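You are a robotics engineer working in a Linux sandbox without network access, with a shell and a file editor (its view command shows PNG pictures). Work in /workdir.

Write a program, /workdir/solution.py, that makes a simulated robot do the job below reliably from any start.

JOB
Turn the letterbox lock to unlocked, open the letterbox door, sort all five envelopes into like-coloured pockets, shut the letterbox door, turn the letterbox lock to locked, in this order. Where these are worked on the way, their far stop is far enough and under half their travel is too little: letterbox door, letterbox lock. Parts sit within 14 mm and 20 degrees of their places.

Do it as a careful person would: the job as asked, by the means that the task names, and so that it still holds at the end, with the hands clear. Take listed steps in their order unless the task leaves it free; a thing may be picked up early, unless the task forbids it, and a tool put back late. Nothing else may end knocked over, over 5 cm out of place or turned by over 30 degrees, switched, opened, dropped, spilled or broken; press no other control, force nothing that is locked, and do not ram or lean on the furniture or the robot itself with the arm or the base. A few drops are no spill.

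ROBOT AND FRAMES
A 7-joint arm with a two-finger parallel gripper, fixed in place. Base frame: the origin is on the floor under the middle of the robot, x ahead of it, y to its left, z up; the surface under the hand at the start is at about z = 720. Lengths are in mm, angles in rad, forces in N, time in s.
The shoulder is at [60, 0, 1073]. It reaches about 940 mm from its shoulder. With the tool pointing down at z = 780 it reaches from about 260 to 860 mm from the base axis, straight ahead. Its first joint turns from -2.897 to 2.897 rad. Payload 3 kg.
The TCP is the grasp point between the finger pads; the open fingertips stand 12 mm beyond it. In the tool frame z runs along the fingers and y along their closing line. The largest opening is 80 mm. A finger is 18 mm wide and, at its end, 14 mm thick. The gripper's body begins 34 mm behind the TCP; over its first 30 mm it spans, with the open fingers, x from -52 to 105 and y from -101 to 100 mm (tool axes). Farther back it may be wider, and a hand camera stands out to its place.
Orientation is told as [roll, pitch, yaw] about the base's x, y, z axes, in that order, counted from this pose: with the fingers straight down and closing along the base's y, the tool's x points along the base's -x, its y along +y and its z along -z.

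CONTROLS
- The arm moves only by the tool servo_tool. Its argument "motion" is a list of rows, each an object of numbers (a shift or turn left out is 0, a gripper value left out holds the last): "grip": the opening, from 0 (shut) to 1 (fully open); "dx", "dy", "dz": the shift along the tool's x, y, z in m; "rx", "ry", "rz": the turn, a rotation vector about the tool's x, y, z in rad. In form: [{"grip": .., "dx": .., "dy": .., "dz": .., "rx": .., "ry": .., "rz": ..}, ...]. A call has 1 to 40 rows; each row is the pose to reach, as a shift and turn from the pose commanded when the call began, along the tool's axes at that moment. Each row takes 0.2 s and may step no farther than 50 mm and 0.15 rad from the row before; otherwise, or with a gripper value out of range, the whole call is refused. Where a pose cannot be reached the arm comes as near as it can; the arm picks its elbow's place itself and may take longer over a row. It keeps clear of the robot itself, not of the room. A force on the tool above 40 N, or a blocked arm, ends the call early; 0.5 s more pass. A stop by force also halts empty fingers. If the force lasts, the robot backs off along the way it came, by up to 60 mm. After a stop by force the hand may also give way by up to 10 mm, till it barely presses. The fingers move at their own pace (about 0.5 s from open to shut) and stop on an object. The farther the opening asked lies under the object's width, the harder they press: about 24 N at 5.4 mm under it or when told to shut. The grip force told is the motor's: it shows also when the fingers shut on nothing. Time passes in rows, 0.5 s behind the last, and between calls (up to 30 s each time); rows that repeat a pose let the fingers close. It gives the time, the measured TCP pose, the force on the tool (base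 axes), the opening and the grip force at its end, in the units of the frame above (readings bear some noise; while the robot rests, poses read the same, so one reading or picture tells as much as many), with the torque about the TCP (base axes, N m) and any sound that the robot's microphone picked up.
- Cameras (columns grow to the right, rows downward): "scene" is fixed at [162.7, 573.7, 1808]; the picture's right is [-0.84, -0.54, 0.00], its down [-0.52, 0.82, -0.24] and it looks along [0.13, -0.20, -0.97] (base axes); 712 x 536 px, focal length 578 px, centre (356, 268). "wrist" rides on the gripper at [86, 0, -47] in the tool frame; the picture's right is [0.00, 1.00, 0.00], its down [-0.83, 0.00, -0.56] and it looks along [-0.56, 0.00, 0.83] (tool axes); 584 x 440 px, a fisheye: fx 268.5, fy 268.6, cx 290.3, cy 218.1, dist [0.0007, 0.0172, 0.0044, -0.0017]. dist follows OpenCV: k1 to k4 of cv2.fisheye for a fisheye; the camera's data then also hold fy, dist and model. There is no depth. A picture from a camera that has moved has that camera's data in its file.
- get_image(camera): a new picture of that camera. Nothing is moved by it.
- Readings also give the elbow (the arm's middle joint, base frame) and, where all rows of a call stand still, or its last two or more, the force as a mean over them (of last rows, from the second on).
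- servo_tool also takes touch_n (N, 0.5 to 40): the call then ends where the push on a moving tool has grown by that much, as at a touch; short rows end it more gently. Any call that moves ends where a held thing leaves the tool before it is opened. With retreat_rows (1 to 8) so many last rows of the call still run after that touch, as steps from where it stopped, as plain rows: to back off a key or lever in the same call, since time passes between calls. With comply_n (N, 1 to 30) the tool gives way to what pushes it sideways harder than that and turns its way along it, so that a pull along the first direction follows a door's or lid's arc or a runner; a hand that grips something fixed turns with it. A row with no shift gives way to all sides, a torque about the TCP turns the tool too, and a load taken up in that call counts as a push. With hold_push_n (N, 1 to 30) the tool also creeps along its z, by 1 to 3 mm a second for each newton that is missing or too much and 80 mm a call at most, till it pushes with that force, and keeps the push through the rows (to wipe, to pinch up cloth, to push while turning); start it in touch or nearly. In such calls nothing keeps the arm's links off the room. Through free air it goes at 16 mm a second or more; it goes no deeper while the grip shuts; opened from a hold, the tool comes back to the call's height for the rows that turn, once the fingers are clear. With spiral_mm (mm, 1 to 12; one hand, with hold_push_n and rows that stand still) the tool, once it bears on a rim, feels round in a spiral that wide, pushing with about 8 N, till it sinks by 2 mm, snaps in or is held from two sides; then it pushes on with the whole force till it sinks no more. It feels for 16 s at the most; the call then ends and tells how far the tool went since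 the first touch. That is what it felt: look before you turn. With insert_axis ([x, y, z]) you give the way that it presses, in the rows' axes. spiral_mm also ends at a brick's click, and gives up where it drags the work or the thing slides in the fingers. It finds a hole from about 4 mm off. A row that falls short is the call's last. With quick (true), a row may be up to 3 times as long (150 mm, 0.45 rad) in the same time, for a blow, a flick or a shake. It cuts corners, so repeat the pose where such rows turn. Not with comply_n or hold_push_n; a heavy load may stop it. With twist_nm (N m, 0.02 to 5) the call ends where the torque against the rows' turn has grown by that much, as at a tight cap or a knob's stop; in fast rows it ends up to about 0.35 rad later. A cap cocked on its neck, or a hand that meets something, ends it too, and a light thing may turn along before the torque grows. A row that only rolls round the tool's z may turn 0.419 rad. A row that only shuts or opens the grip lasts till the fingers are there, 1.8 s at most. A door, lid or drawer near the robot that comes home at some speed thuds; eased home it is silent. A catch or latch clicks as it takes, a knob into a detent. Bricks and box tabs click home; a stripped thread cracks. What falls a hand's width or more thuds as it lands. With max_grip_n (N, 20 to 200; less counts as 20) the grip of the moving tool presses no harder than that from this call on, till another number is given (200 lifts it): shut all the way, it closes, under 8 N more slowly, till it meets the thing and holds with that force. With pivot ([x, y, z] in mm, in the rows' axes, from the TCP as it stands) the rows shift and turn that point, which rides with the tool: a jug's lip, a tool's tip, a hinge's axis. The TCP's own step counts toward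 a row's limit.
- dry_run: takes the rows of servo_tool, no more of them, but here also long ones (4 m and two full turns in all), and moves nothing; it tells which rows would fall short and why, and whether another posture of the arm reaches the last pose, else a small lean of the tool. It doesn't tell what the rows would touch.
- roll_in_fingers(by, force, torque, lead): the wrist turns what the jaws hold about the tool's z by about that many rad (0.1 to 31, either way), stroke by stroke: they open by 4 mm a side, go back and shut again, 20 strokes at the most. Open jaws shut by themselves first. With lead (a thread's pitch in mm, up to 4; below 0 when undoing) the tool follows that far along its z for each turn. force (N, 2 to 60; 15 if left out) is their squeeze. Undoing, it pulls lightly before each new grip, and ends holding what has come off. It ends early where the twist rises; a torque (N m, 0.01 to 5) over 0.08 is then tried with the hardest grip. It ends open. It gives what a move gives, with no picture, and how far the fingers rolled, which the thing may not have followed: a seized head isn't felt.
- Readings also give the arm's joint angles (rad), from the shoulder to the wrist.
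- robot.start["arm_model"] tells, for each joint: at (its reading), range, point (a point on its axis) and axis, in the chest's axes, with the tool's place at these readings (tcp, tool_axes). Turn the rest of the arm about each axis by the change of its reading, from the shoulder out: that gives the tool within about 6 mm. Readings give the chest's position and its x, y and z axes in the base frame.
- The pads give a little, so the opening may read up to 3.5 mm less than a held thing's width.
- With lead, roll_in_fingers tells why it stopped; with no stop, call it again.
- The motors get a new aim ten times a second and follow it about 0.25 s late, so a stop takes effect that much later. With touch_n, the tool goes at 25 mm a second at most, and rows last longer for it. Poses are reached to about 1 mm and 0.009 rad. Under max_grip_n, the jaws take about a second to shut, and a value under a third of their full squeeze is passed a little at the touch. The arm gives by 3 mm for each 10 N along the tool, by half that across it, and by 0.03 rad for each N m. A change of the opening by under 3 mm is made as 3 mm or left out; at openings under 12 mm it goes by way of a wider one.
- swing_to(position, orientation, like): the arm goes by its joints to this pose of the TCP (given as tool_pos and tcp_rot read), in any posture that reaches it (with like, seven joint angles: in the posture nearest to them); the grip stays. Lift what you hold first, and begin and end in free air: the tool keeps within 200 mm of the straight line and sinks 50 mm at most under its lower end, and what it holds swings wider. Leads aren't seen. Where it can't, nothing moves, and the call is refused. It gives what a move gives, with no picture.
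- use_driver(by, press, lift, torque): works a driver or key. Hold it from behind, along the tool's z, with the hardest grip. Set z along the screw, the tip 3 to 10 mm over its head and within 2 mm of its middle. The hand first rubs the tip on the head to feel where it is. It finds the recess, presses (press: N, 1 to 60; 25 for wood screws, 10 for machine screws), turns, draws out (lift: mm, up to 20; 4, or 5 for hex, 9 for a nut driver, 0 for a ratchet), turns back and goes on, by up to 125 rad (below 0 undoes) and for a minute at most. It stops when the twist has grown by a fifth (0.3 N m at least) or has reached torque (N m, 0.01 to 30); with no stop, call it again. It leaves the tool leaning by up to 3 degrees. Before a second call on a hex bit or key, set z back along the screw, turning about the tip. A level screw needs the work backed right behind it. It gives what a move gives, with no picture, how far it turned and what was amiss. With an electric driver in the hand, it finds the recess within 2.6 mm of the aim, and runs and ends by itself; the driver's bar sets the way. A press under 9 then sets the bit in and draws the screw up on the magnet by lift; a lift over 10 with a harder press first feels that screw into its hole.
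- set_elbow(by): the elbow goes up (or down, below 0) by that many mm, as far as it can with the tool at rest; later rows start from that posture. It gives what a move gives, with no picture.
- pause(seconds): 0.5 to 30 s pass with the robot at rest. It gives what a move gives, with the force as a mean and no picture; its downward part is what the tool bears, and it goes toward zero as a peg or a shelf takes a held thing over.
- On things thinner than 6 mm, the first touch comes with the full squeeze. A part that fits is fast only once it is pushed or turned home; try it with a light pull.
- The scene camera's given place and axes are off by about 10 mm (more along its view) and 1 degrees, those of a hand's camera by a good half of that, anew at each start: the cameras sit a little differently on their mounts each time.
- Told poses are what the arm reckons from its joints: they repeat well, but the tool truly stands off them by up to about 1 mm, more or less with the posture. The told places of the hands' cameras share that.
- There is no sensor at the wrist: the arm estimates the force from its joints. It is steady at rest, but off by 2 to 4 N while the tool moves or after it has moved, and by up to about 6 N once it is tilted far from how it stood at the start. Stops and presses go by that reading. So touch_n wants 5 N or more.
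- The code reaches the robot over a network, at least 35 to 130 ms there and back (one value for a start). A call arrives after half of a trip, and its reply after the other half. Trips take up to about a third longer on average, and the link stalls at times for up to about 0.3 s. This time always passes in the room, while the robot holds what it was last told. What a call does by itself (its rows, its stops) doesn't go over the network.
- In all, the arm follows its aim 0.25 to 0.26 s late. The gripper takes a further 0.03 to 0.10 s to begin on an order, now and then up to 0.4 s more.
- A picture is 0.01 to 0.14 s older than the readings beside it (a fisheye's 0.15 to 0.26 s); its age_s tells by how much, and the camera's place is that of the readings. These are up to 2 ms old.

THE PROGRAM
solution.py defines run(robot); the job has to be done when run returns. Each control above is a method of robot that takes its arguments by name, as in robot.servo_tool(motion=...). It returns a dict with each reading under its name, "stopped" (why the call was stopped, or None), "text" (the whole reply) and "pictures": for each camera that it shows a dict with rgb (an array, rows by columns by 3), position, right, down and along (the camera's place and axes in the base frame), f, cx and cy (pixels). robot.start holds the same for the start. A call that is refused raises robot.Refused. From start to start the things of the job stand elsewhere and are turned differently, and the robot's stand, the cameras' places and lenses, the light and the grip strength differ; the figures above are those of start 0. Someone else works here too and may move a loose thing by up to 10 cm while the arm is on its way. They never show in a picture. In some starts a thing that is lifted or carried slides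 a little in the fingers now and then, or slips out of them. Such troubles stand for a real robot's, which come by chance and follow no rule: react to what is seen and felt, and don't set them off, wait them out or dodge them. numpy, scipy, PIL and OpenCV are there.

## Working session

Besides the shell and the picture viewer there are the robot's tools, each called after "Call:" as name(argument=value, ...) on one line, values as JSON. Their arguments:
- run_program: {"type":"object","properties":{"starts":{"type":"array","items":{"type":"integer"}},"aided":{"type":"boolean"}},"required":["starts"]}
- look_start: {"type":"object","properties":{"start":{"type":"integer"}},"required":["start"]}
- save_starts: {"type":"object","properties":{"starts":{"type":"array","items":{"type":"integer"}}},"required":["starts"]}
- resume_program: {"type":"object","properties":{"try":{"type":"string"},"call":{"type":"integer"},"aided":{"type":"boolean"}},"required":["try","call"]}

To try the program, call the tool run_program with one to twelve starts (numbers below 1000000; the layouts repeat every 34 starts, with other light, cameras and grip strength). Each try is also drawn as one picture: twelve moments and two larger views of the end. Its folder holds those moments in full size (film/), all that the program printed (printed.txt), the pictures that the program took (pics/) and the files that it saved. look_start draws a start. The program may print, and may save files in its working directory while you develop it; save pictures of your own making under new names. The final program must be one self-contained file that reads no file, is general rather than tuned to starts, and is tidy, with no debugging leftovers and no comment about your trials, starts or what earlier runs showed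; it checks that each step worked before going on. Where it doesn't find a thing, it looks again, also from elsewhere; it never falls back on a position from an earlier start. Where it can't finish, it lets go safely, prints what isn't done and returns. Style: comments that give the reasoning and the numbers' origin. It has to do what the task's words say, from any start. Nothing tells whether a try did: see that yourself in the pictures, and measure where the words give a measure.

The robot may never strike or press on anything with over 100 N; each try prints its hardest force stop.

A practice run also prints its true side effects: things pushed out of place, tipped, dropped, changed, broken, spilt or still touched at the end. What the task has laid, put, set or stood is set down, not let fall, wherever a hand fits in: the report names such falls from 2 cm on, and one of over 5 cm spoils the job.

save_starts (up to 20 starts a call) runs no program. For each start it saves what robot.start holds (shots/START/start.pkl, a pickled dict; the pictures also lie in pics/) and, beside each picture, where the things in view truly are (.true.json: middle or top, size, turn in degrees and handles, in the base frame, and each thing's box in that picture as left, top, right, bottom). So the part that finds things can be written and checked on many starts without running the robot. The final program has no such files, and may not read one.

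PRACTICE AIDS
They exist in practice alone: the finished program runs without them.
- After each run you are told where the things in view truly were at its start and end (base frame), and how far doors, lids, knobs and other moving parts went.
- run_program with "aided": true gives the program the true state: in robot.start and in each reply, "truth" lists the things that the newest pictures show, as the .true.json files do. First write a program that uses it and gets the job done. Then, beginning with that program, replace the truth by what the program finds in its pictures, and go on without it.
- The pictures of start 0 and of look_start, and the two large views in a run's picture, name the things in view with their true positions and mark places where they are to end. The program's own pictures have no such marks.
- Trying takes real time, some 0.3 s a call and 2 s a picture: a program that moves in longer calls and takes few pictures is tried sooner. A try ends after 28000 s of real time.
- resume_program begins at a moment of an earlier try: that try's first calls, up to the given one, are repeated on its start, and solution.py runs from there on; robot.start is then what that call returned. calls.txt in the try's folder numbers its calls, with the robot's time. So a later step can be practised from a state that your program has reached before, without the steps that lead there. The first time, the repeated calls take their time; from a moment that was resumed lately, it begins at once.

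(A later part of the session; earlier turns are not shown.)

```bash
cd /workdir; ls dev dev/src; wc -l dev/src/*; cat dev/build.sh; cat dev/src/a_base.py dev/src/b_plan.py
```

```text
dev:
build.sh
cal.pkl
cal.py
cal32.npy
dev_hand_room.txt
e1.py
e2.py
e3.py
e4.py
e5.py
e6.py
e7.py
f1.py
f2.py
f3.py
fail28.pkl
fail7.pkl
fail8.pkl
g1.py
g2.py
g3.py
g4.py
g5.py
g6.py
g7.py
g8.py
gen.py
geo.py
geo2.py
geolib.py
k1.py
k2.py
kin.py
layouts.py
lib.py
m1.png
m2.png
mock.py
mont.py
o1.txt
o2.txt
p1.py
p2.py
p3.py
p4.py
p5.py
p6.py
p7.py
s1.py
s10.py
s11.py
s12.py
s13.py
s14.py
s15.py
s16.py
s17.py
s18.py
s19.py
s2.py
s3.py
s4.py
s5.py
s6.py
s7.py
s8.pkl
s8.py
s9.py
src
t1.py
t10.py
t2.py
t3.py
t4.py
t5.py
t6.py
t7.py
t8.py
t9.py
tab.py
u1.py
u2.py
u3.py
v1.py
v2.py
v3.py
v4.py
v5.py
v6.py
vis.py
w1.py
w10.py
w11.py
w12.py
w2.py
w3.py
w4.py
w5.py
w6.py
w7.py
w8.py
w9.py
x1.py
x2.py
x3.py
xlib.py
xplan.py

dev/src:
a_base.py
b_plan.py
c_arm.py
d_things.py
e1_view.py
e2_looks.py
f_job.py
z_aided.py
  101 dev/src/a_base.py
  207 dev/src/b_plan.py
   96 dev/src/c_arm.py
   47 dev/src/d_things.py
  140 dev/src/e1_view.py
  130 dev/src/e2_looks.py
  398 dev/src/f_job.py
   48 dev/src/z_aided.py
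 1167 total
#!/bin/bash
cd /workdir/dev/src; cat "$@" > /workdir/solution.py
"""Unlock and open the letterbox, sort five envelopes by colour, shut and lock it again.

Lengths are in mm. Angles are in degrees, but for the arm's joints (rad). A pose is a 4 x 4
matrix. Each thing has a frame of its own on the table top, in which its measures are given.
"""
import cv2
import numpy as np
from scipy.ndimage import map_coordinates
from scipy.optimize import least_squares, minimize
from scipy.spatial.transform import Rotation

TABLE = 720.0


class Trouble(Exception):
    """A step did not work out."""


class Slipped(Trouble):
    """The fingers have lost what they held."""


# ------------------------------------------------------------------ poses

def shift(x=0.0, y=0.0, z=0.0):
    T = np.eye(4)
    T[:3, 3] = x, y, z
    return T


def turn(axis, angle, through=(0, 0, 0)):
    """A turn about the line along 'x', 'y' or 'z' that goes through the given point."""
    T = np.eye(4)
    T[:3, :3] = Rotation.from_euler(axis, angle, degrees=True).as_matrix()
    T[:3, 3] = through - T[:3, :3] @ through
    return T


def twist(v):
    """The pose for a shift v[:3] and a rotation vector v[3:6] in degrees; also for many rows."""
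    v = np.array(v, float)
    T = np.zeros(v.shape[:-1] + (4, 4))
    T[..., :3, :3] = Rotation.from_rotvec(v[..., 3:6], degrees=True).as_matrix()
    T[..., :3, 3], T[..., 3, 3] = v[..., :3], 1
    return T


def on_table(x, y, yaw):
    return shift(x, y, TABLE) @ turn('z', yaw)


def yaw_of(T):
    return np.degrees(np.arctan2(T[1, 0], T[0, 0]))


def inv(T):
    return np.linalg.inv(T)


def carry(T, points):
    return np.asarray(points, float) @ T[:3, :3].T + T[:3, 3]


def apart(A, B):
    """Distance and angle between two poses."""
    angle = Rotation.from_matrix(A[:3, :3].T @ B[:3, :3]).magnitude()
    return np.linalg.norm(A[:3, 3] - B[:3, 3]), np.degrees(angle)


def between(A, B, t):
    spin = Rotation.from_matrix(A[:3, :3].T @ B[:3, :3]).as_rotvec(degrees=True)
    T = A @ twist([0, 0, 0, *(spin * t)])
    T[:3, 3] += (B[:3, 3] - A[:3, 3]) * t
    return T


def subdivide(poses, step, angle):
    """The poses after the first, with as many between them as keep each step this small."""
    out = []
    for A, B in zip(poses, poses[1:]):
        d, a = apart(A, B)
        n = max(1, int(np.ceil(max(d / step, a / angle))))
        out += [between(A, B, (i + 1) / n) for i in range(n)]
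    return out


def hand(position, yaw, pitch, roll):
    """A tool pose. With all angles 0 the fingers point along +y with the camera below them;
    yaw turns them to the left, pitch lowers them, and roll turns about them."""
    level = turn('x', -90) @ turn('z', 90)
    return shift(*position) @ turn('z', yaw) @ turn('x', -pitch) @ level @ turn('z', roll)


def drawn_back(T, by):
    return T @ shift(z=-by)


def raised(T, by):
    return shift(z=by) @ T


# ------------------------------------------------------------------ arm model and planning

# Link lengths and twists (a, d, sign of alpha) that reproduce robot.start['arm_model'], with the
# signs and zeros of its joint readings.
LINKS = ((0, 333, 0), (0, 0, -1), (0, 316, 1), (82.5, 0, 1), (-82.5, 384, -1), (0, 0, 1), (88, 0, 1))
JOINT_SIGN = np.array([1, 1, 1, -1, 1, -1, 1.0])
JOINT_ZERO = np.array([0, 0, 0, 0, 0, np.pi, np.pi / 4])
LOWER = np.array([-2.862, -1.727, -2.862, 0.105, -2.862, -0.575, -3.647])
UPPER = np.array([2.862, 1.727, 2.862, 3.036, 2.862, 3.124, 2.076])
ARM_FOOT = shift(60, 0, 740)
FLANGE_TO_TCP = shift(z=207) @ turn('z', 135)
FLANGE, HAND, FINGERS, NONE = 7, 8, 9, 10    # parts of the robot, numbered on from the links

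# Balls that cover the robot's outline as the scene camera shows it: link, x, y, z, radius.
BALLS = np.array(
    [(0, 0, 0, 60, 95), (0, -70, 0, 50, 80), (1, 0, -80, 0, 60), (1, 0, -30, 0, 60),
     (1, 0, 0, -120, 60), (1, 0, 0, -170, 60), (2, 0, 0, 30, 60), (2, 0, 0, 80, 60),
     (2, 0, -120, 0, 60), (2, 0, -170, 0, 60), (3, 0, 0, -60, 55), (3, 0, 0, -100, 60),
     (3, 80, 60, 0, 55), (3, 80, 20, 0, 55), (4, 0, 0, 20, 55), (4, 0, 0, 60, 55),
     (4, -80, 95, 0, 60), (4, -80, 60, 0, 55), (5, 0, 55, 0, 55), (5, 0, 80, 0, 50),
     (5, 0, 0, -220, 60), (5, 0, 45, -175, 50), (5, 0, 75, -135, 38), (5, 0, 88, -95, 36),
     (5, 0, 92, -55, 38), (6, 0, 0, 0, 52), (6, 45, 10, 0, 50), (6, 88, 35, 0, 50),
     (6, 88, -15, 0, 48), (7, 0, 0, 70, 46), (7, 25, 45, 82, 25), (7, 45, 25, 82, 25),
     (7, 42, 62, 85, 22), (7, 62, 42, 85, 22)]
    + [(HAND, 0, y, -53, 21) for y in np.linspace(-84, 84, 9)]           # gripper body, front
    + [(HAND, 0, y, -88, 30) for y in np.linspace(-74, 74, 7)]           # gripper body, rear
    + [(HAND, x, y, z, 13) for x, z in ((93, -54), (103, -68), (86, -68)) for y in (-5, 5)]
    + [(HAND, 58, 0, -86, 14), (HAND, -36, 0, -60, 22)]                  # camera arm, side box
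    + [(FINGERS, 0, y, z, r) for y in (-48, -16, 16, 48) for z, r in ((0, 14), (-22, 18))])

POLE = (-170, 180)    # where the scene camera's pole stands on the robot's own pedestal
ROOM = 1010           # the wall and the desk's lamp are a metre or more from the base
CEILING = 1600        # the scene camera hangs above this


def link_frames(q):
    """For each posture (row of q) the frames of the foot, the seven links and the tool."""
    angle = np.atleast_2d(q) * JOINT_SIGN + JOINT_ZERO
    c, s = np.cos(angle), np.sin(angle)
    F = np.empty((len(angle), 9, 4, 4))
    F[:, 0] = ARM_FOOT
    A = np.zeros((len(angle), 4, 4))
    A[:, 3, 3] = 1
    for i, (a, d, sin_a) in enumerate(LINKS):
        cos_a = 1 - abs(sin_a)
        A[:, 0, 0], A[:, 0, 1], A[:, 0, 3] = c[:, i], -s[:, i], a
        A[:, 1, 0], A[:, 1, 1], A[:, 1, 2:] = s[:, i] * cos_a, c[:, i] * cos_a, (-sin_a, -sin_a * d)
        A[:, 2, 0], A[:, 2, 1], A[:, 2, 2:] = s[:, i] * sin_a, c[:, i] * sin_a, (cos_a, cos_a * d)
        F[:, i + 1] = F[:, i] @ A
    F[:, HAND] = F[:, 7] @ FLANGE_TO_TCP
    return F


def jacobian(F):
    """With 300 mm weighed like one radian."""
    axes = F[:, 1:8, :3, 2] * JOINT_SIGN[:, None]
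    levers = F[:, HAND:, :3, 3] - F[:, 1:8, :3, 3]
    return np.concatenate([np.cross(axes, levers) / 300, axes], 2).transpose(0, 2, 1)


def solve_joints(T, q, rounds, margin):
    """Moves each posture to the pose T by the least joint motion, as the robot's own servo does.
    Gives the postures that got there and their indices."""
    for i in range(rounds + 1):
        F = link_frames(q)
        spin = Rotation.from_matrix(T[:3, :3] @ F[:, HAND, :3, :3].transpose(0, 2, 1)).as_rotvec()
        error = np.c_[(T[:3, 3] - F[:, HAND, :3, 3]) / 300, spin]
        size = np.linalg.norm(error, axis=1)
        if i == rounds or size.max() < 1e-3:
            break
        J = jacobian(F)
        Jt = J.transpose(0, 2, 1)
        damping = (1e-4 + 0.03 * size[:, None, None] ** 2) * np.eye(6)
        dq = (Jt @ np.linalg.solve(J @ Jt + damping, error[..., None]))[..., 0]
        dq *= 0.5 / np.maximum(np.abs(dq).max(1, keepdims=True), 0.5)
        q = np.clip(q + dq, LOWER + margin, UPPER - margin)
    good = np.flatnonzero(size < 4e-3)
    return q[good], good


def block(frame, low, high, near=NONE):
    """An obstacle. The robot's parts from number near on may come close to it, to work there."""
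    low, high = np.array(low, float), np.array(high, float)
    return frame @ shift(*(low + high) / 2), (high - low) / 2, near


def distance_to(obstacle, points):
    frame, half, _ = obstacle
    d = np.abs((points - frame[:3, 3]) @ frame[:3, :3]) - half
    return np.linalg.norm(np.maximum(d, 0), axis=-1) + np.minimum(d.max(-1), 0)


def clearance(q, obstacles, load=()):
    """For each posture, the gaps to the room, to each obstacle and to the robot itself.
    The load is points in the tool's frame that outline what the hand holds."""
    balls = np.vstack([BALLS] + [(FINGERS, *point, 4) for point in load])
    link, radius = balls[:, 0].astype(int), balls[:, 4]
    F = link_frames(q)[:, np.minimum(link, HAND)]
    P = np.einsum('nsij,sj->nsi', F[..., :3, :3], balls[:, 1:4]) + F[..., :3, 3]
    moving = link >= 3
    gaps = [(np.minimum.reduce([ROOM - np.hypot(P[..., 0], P[..., 1]), CEILING - P[..., 2],
                                np.linalg.norm(P[..., :2] - POLE, axis=2) - 35]) - radius)[:, moving]]
    for obstacle in obstacles:
        part = moving & (link < obstacle[2])
        gaps.append(distance_to(obstacle, P[:, part]) - radius[part])
    forearm = (link == 4) | (link == 5) & (balls[:, 3] < 0)
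    for a, b, spare in ((link <= 2, link >= 5, -15), (forearm, link >= HAND, 10)):
        d = np.linalg.norm(P[:, a, None] - P[:, None, b], axis=3) - radius[a, None] - radius[b]
        gaps.append(d.min(2) + spare)
    return np.transpose([g.min(1) for g in gaps])


def best_posture(path, obstacles, now, load=()):
    """The posture at the path's first pose from which the servo runs the whole path best: clear
    of everything, off the joint limits and off singular postures. Gives its merit (below 0: not
    to be used) and the posture."""
    rng = np.random.default_rng(0)
    heading = np.arctan2(path[0][1, 3], path[0][0, 3] - ARM_FOOT[0, 3])
    upright = np.array([heading, 0.3, 0, 1.9, 0, 0.9, -0.8])
    seeds = np.vstack([now, upright + rng.normal(0, 1, (40, 7)) * [.2, .2, .2, .2, .2, .2, 1.5],
                       upright + rng.normal(0, 1, (240, 7)) * [.8, .4, 1.1, .4, 1.8, .6, 1.7]])
    q, _ = solve_joints(path[0], np.clip(seeds, LOWER, UPPER), 35, 0.15)
    q = q[np.unique((q / 0.1).round(), axis=0, return_index=True)[1]]
    runs = q[:, None]
    for T in subdivide(path, 30, 6):
        if not len(runs):
            break
        q, good = solve_joints(T, runs[:, -1], 8, 0.04)
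        smooth = np.abs(q - runs[good, -1]).max(1) < 0.4
        runs = np.concatenate([runs[good], q[:, None]], 1)[smooth]
    if not len(runs):
        return -np.inf, None
    each = runs.reshape(-1, 7)
    gap = clearance(each, obstacles, load).reshape(len(runs), -1).min(1)
    margin = np.minimum(runs - LOWER, UPPER - runs).min((1, 2))
    agility = np.linalg.svd(jacobian(link_frames(each)), compute_uv=False)[:, -1]
    agility = agility.reshape(len(runs), -1).min(1)
    merit = (2 * np.sqrt(np.clip(gap / 40, 0, 1)) + 1.5 * np.sqrt(np.minimum(margin / 0.4, 1))
             + np.minimum(agility / 0.2, 1) + np.where(gap < 2, gap - 10, 0)
             - 0.06 * np.linalg.norm(runs[:, 0] - now, axis=1)
             - 0.06 * np.linalg.norm(runs[:, 0] - upright, axis=1))
    return merit.max(), runs[merit.argmax(), 0]


def find_route(a, b, obstacles, load, rng, room=35.0, direct=True):
    """Postures to go through, on straight lines in joint space, to get from a to b."""
    def gaps(q):
        """swing_to refuses a nearly straight elbow (0.47 rad), so that counts as an obstacle."""
        q = np.atleast_2d(q)
        return np.c_[clearance(q, obstacles, load), 100 * (q[:, 3] - 0.65)]

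    at_ends = gaps([a, b])

    def advance(u, v):
        """How far from u toward v the way is free. Near an end of the route that has less room
        than is wanted, it is enough to be gaining on that."""
        q = np.linspace(u, v, int(np.abs(v - u).max() / 0.04) + 2)
        gained = [gap - 3 + room * np.abs(q - end).max(1, keepdims=True) for end, gap in zip((a, b), at_ends)]
        tight = np.flatnonzero((gaps(q) < np.minimum(np.minimum(*gained), room)).any(1))
        return q[max(tight[0] - 2, 0)] if len(tight) else v

    def grow(tree, toward):
        """Extends the tree toward a posture. Only roomy postures are kept to grow on from."""
        way = min(tree, key=lambda way: np.linalg.norm(way[-1] - toward) * rng.uniform(1, 1.5))
        way = way + [advance(way[-1], toward)]
        if gaps(way[-1]).min() > room + 10:
            tree.append(way)
        return way

    def escape(end):
        """Small steps from an end of the route that each gain as much room as they can."""
        tree = [[end]]
        for _ in range(10):
            here = tree[-1][-1]
            steps = np.clip(here + rng.normal(0, 0.1, (150, 7)), LOWER + 0.03, UPPER - 0.03)
            step = steps[gaps(steps).min(1).argmax()]
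            if advance(here, step) is step:
                tree.append(tree[-1] + [step])
        return tree

    if direct and advance(a, b) is b:
        return [b]
    # One tree grows from each end toward random postures, ever farther afield, till they meet.
    trees = escape(a), escape(b)
    for i in range(200):
        aims = a + (b - a) * rng.uniform() + rng.normal(0, min(0.2 + i / 50, 1.2), (10, 7))
        aims = np.clip(aims, LOWER + 0.15, UPPER - 0.15)
        one = grow(trees[i % 2], aims[gaps(aims).min(1).argmax()])
        other = grow(trees[1 - i % 2], one[-1])
        if other[-1] is one[-1]:
            way = (one + other[-2::-1])[::1 - i % 2 * 2]
            route = [a]
            while len(way) > 1:    # leave out the corners that are not needed
                last = len(way) - 1 if direct or len(route) > 1 else len(way) - 2
                far = next((k for k in range(last, 1, -1) if advance(way[0], way[k]) is way[k]), 1)
                way = way[far:]
                route.append(way[0])
            return route[1:]
    if room > 15:
        return find_route(a, b, obstacles, load, rng, room - 12, direct)
    raise Trouble('no free way for the arm')



def arm_error(q, offsets):
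    """What takes the told pose of the hand to the true one, if the joints' zeros are off."""
    return link_frames(q + offsets)[:, HAND] @ inv(link_frames(q)[:, HAND])
```

```bash
cd /workdir; cat dev/src/c_arm.py dev/src/d_things.py dev/src/e1_view.py
```

```text
# ------------------------------------------------------------------ driving the arm

TOOL_AT_REST = np.diag([-1.0, 1, -1])    # the tool's axes when tcp_rot reads zero


class Arm:
    def __init__(self, robot):
        self.robot = robot
        self.reply = robot.start
        self.aim = self.pose    # the pose last commanded: servo rows count from there
        self.rng = np.random.default_rng(0)
        self.load = ()          # outline of what the fingers hold, in the tool's frame

    @property
    def pose(self):
        T = shift(*self.reply['tool_pos'])
        T[:3, :3] = Rotation.from_euler('xyz', self.reply['tcp_rot']).as_matrix() @ TOOL_AT_REST
        return T

    @property
    def joints(self):
        return np.array(self.reply['joint angles'])

    @property
    def opening(self):
        return self.reply['opening']

    def move(self, poses, step=25, **options):
        """Runs straight from pose to pose at step mm a row. Gives True if a touch that was asked
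        for with touch_n ended the move; any other stop or shortfall is trouble."""
        todo = subdivide([self.aim] + list(poses), step, min(7.5, 0.5 * step + 0.5))
        while todo:
            batch, todo = todo[:40], todo[40:]
            rows = []
            for T in batch:
                D = inv(self.aim) @ T
                values = [*D[:3, 3] / 1000, *Rotation.from_matrix(D[:3, :3]).as_rotvec()]
                rows.append(dict(zip(('dx', 'dy', 'dz', 'rx', 'ry', 'rz'), map(float, values))))
            self.reply = self.robot.servo_tool(motion=rows, **options)
            distance, angle = apart(batch[-1], self.pose)
            if self.reply['stopped'] or distance > 6 or angle > 3:
                if self.halted() and 'touch_n' in options:
                    return True
                raise Trouble('the arm stopped short: %s' % (self.reply['stopped'] or 'out of reach'))
            self.aim = batch[-1]
        return False

    def halted(self):
        """Takes stock after a call that did not get there. Gives the robot's reason, if any."""
        self.aim = self.pose
        if 'left the tool' in (self.reply['stopped'] or ''):
            raise Slipped('the fingers lost their hold')
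        return self.reply['stopped']

    def grip(self, opening):
        self.reply = self.robot.servo_tool(motion=[{'grip': opening / 80}] * 4)

    def travel(self, goal, obstacles):
        """Goes to a posture. swing_to picks its own way, so it is given short hops."""
        for attempt in range(6):
            last = self.joints
            hops = []
            for via in find_route(last, goal, obstacles, self.load, self.rng, direct=attempt < 2):
                hops += list(np.linspace(last, via, int(np.abs(via - last).max() / 0.6) + 2)[1:])
                last = via
            if all(self.swing(q) for q in hops):
                return
        raise Trouble('the arm does not take the posture asked for')

    def swing(self, q):
        T = link_frames(q)[0, HAND]
        angles = Rotation.from_matrix(T[:3, :3] @ TOOL_AT_REST).as_euler('xyz')
        try:
            self.reply = self.robot.swing_to(position=T[:3, 3].tolist(), orientation=angles.tolist(),
                                             like=q.tolist())
        except self.robot.Refused as e:
            log('REFUSED', str(e)[:300], self.joints, q.round(3), T[:3, 3].round())
            return False
        if self.reply['stopped']:
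            raise Trouble('the arm stopped short: %s' % self.halted())
        self.aim = T if apart(T, self.pose)[0] < 4 else self.pose
        if np.abs(q - self.joints).max() > 0.5: log('OTHER', self.joints, q.round(3))
        return np.abs(q - self.joints).max() < 0.3

    def choose(self, paths, obstacles, enough):
        """Of paths that would all do, given in the order of liking, the best one's merit and
        index and the posture to start it in (None if the arm can run none of them)."""
        best = (0, None, None)
        for i, path in enumerate(paths):
            merit, q = best_posture(path, obstacles, self.joints, self.load)
            if merit - 0.03 * i > best[0]:
                best = (merit - 0.03 * i, i, q)
            if merit > enough:
                break
        return best

# ------------------------------------------------------------------ the things, as measured

# Letterbox: x to the right, y inward, z up from the middle of its foot.
HINGE = (-86.0, -44.7, 0.0)
DOOR_STOP = 112.0
KEY = (59.3, -62.0, 143.0)     # middle of the key's bow, a disc of 23 x 6 that lies level when locked
KEY_PLAY = 13.0                # the lock follows the key this much later

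# Rack: x along the pockets, y from the lowest pocket to the highest.
POCKETS = ('brown', 'red', 'purple', 'orange', 'teal')
POCKET_Y = -54.0 + 32 * np.arange(5)
POCKET_RIM = 72.0 + 10 * np.arange(5)
POCKET_LENGTH, POCKET_DEPTH = 238.0, 60.0

# Stand: x along the envelopes, y the way they lean.
SLOTS = ('purple', 'teal', 'red', 'orange')
SLOT_Y = -48.0 + 32 * np.arange(4)
STAND_TOP = 36.0
CARD = (220.0, 110.0)          # the envelopes in the stand
CARD_TOP, CARD_LEAN = 116.0, 5.0
LETTER = (120.0, 230.0)        # the envelope in the letterbox


def door_frame(angle):
    """Takes a point of the shut door to where it is with the door this far open."""
    return turn('z', -angle, HINGE)


def letter_frame(corner, slew, lean):
    """The letter by its top right corner: x along its top edge, y up its length, z out of its
    front. Slew brings its right edge forward, lean its top."""
    return shift(*corner) @ turn('z', -slew) @ turn('x', 90 + lean)


def outline(x0, x1, y0, y1, step=25):
    corners = np.array([(x0, y0, 0), (x1, y0, 0), (x1, y1, 0), (x0, y1, 0)], float)
    return np.vstack([np.linspace(a, b, int(np.linalg.norm(b - a) / step) + 1, endpoint=False)
                      for a, b in zip(corners, np.roll(corners, -1, 0))])


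PANEL_Y = -47.0



def card_in_slot(colour, lean=CARD_LEAN):
    """The middle of a card's top edge in the stand's frame. It leans about the slot's middle."""
    return shift(0, SLOT_Y[SLOTS.index(colour)], 21) @ turn('x', -lean) @ shift(z=CARD_TOP - 21)

# ------------------------------------------------------------------ pictures

FIELD = 1.05    # rad from its axis, up to which the fisheye's round picture is clean
LIGHT, RED, YELLOW = X, Y, Z = np.eye(3)


class View:
    """A picture, with the camera's told pose and the arm's joints when it was taken."""

    def __init__(self, picture, joints):
        self.joints = joints
        self.pose = shift(*picture['position'])
        self.pose[:3, :3] = np.c_[picture['right'], picture['down'], picture['along']]
        self.told = self.pose
        self.focal = np.float32([picture['f'], picture.get('fy', picture['f'])])
        self.centre = np.float32([picture['cx'], picture['cy']])
        self.dist = picture.get('dist')
        self.rgb = np.asarray(picture['rgb'], np.float32)
        # Lightness, redness and yellowness as logarithms: differences between two spots then
        # depend neither on the exposure nor on the colour cast.
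        r, g, b = np.log(cv2.GaussianBlur(self.rgb, (0, 0), 0.6) + 8).transpose(2, 0, 1)
        self.tones = np.dstack([(r + g + b) / 3, r - g, (r + g) / 2 - b])

    def project(self, p):
        """Pixels of points in the camera's own axes; far off the picture if they are not in view."""
        off_axis = np.hypot(p[..., :1], p[..., 1:2]) + 1e-6
        angle = np.arctan2(off_axis, p[..., 2:])
        bent = np.tan(angle) if self.dist is None else angle * np.polyval(np.float32([*self.dist[::-1], 1]), angle ** 2)
        return np.where(angle < FIELD, p[..., :2] * (bent / off_axis) * self.focal + self.centre, -9).astype(np.float32)

    def sample(self, poses, points):
        """The tones at a thing's points, for each of many poses of it; nan where not in view."""
        local = (inv(self.pose) @ poses).astype(np.float32)
        p = np.float32(points) @ local[:, :3, :3].transpose(0, 2, 1) + local[:, None, :3, 3]
        return cv2.remap(self.tones, self.project(p), None, cv2.INTER_LINEAR, borderValue=(np.nan,) * 3)

    def flatten(self, frame, xs, ys):
        """The picture as it lies on the x-y plane of a frame: a row for each y, a column for each x."""
        x, y = np.meshgrid(xs, ys)
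        pixels = self.project(carry(inv(self.pose) @ frame, np.stack([x, y, 0 * x], -1)))
        return cv2.remap(self.rgb, pixels, None, cv2.INTER_CUBIC)


def upright(y):
    """The plane at this y of a thing's frame, with its x along x and its y along z."""
    return shift(y=y) @ turn('x', 90)


def calibrate(views, box):
    """How the wrist camera really sits on the hand and how far off the joints' zeros are: the
    values for which the details of the door's painted panel fall on the same spots in all views.
    Also gives the letterbox's pose with the door's plane corrected, and the misfit that is left."""
    xs, zs = np.arange(-75, 75, 0.4), np.arange(35, 247, 0.4)
    panel = box @ upright(PANEL_Y)
    sift, found = cv2.SIFT_create(contrastThreshold=0.02), []
    for view in views:
        grey = cv2.normalize(view.flatten(panel, xs, zs).mean(2), None, 0, 255, cv2.NORM_MINMAX, cv2.CV_8U)
        keys, looks = sift.detectAndCompute(grey, None)
        spots = np.array([(*k.pt, 0) for k in keys]).reshape(-1, 3) * 0.4 + (xs[0], zs[0], 0)
        found.append((spots, looks, carry(inv(view.pose) @ panel, spots)))
    matches = []    # for each detail seen twice: the two views and the rays in their cameras' axes
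    for i, j in zip(*np.triu_indices(len(views), 1)):
        (spots_i, looks_i, rays_i), (spots_j, looks_j, rays_j) = found[i], found[j]
        if min(len(spots_i), len(spots_j)) < 2:
            continue
        for best, second in cv2.BFMatcher().knnMatch(looks_i, looks_j, 2):
            a, b = best.queryIdx, best.trainIdx
            if (best.distance < 0.7 * second.distance and np.linalg.norm(spots_i[a] - spots_j[b]) < 30
                    and np.linalg.norm(spots_i[a, :2] - KEY[::2]) > 25):    # the key stands out of the plane
                matches.append(((i, j), (rays_i[a], rays_j[b])))
    if len(matches) < 200:
        raise Trouble('too little of the letterbox door is seen')
    which, rays = map(np.array, zip(*matches))
    joints, told = np.array([v.joints for v in views]), np.array([v.told for v in views])

    def unpack(v):
        # An offset of the first or the last joint can't be told from a shift of the box or the camera.
        return twist(v[:6]), np.radians([0, *v[6:11], 0]), box @ shift(y=v[11]) @ turn('z', v[12])

    def misfit(v):
        mount, offsets, moved = unpack(v)
        eyes = (inv(moved @ upright(PANEL_Y)) @ arm_error(joints, offsets) @ told @ mount)[which]
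        d = np.einsum('nkij,nkj->nki', eyes[..., :3, :3], rays)
        spots = eyes[..., :2, 3] - d[..., :2] * eyes[..., 2:3, 3] / d[..., 2:]
        return np.r_[(spots[:, 0] - spots[:, 1]).ravel(), 0.03 * v[:6], 3 * v[6:11]]

    v = np.zeros(13)
    for scale in (3, 0.3):
        result = least_squares(misfit, v, loss='soft_l1', f_scale=scale)
        v = result.x
    return *unpack(v), np.median(np.abs(result.fun))


def probes(spots, others, contrast):
    """Tests for a thing's looks. Each compares a spot with another, given in the thing's frame. It
    is met if the first differs from the second by about contrast or more, in lightness or in hue."""
    return np.concatenate(np.broadcast_arrays(spots, others, contrast), -1, dtype=np.float32).reshape(-1, 9)


def rate(views, looks, poses):
    """How well a thing's looks are met at each of these poses: near 1 if fully, 0 by chance."""
    points, contrast = np.vstack([looks[:, :3], looks[:, 3:6]]), looks[:, 6:]
    size = np.linalg.norm(contrast, axis=1)
    heeded = np.where(contrast[:, :1] != 0, LIGHT, RED + YELLOW).astype(np.float32)
    total = np.zeros(len(poses))
    for view in views:
        for i in range(0, len(poses), 2000):
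            d = np.subtract(*np.split(view.sample(poses[i:i + 2000], points), 2, 1)) * heeded
            met = np.einsum('npk,pk->np', d, contrast) / size / np.sqrt(np.einsum('npk,npk->np', d, d) + size ** 2 / 6)
            total[i:i + 2000] += np.nan_to_num(met).mean(1)
    return total / len(views)


def fit(views, looks, frame, spread, tries=3000):
    """The pose near frame at which a thing's looks are met best, and its rating. Spread is how far
    to search along and about the frame's axes. The best tries are bred on in ever smaller steps."""
    rng = np.random.default_rng(0)
    spread = np.float32(spread)
    v = rng.uniform(-1, 1, (tries, 6)) * spread
    step = spread / tries ** (1 / np.count_nonzero(spread))
    for keep in (tries // 100 + 30, 40, 30, 20, 15, 10, 10, 10, 10, 1):
        rating = rate(views, looks, frame @ twist(v))
        best = v[np.argsort(-rating)[:keep]]
        v = np.vstack([best, np.repeat(best, 15, 0) + rng.normal(0, 1, (15 * keep, 6)) * step])
        step *= 0.72
    return frame @ twist(best[0]), rating.max()


def grid(xs, ys, zs):
    return np.stack(np.meshgrid(xs, ys, zs, indexing='ij'), -1).reshape(-1, 3)


def track(views, looks, frame):
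    """Where a thing stands that was at frame when it was last seen, and the rating of that. It may
    have been moved by up to 10 cm since, so that is tried too, and believed if it fits clearly better."""
    coarse, fine = looks
    elsewhere, _ = fit(views, coarse, frame, (120, 120, 0, 0, 0, 30), 30000)
    stay, move = (fit(views, fine, T, (20, 14, 0, 0, 0, 5), 5000) for T in (frame, elsewhere))
    return move if move[1] > stay[1] + 0.03 else stay
```

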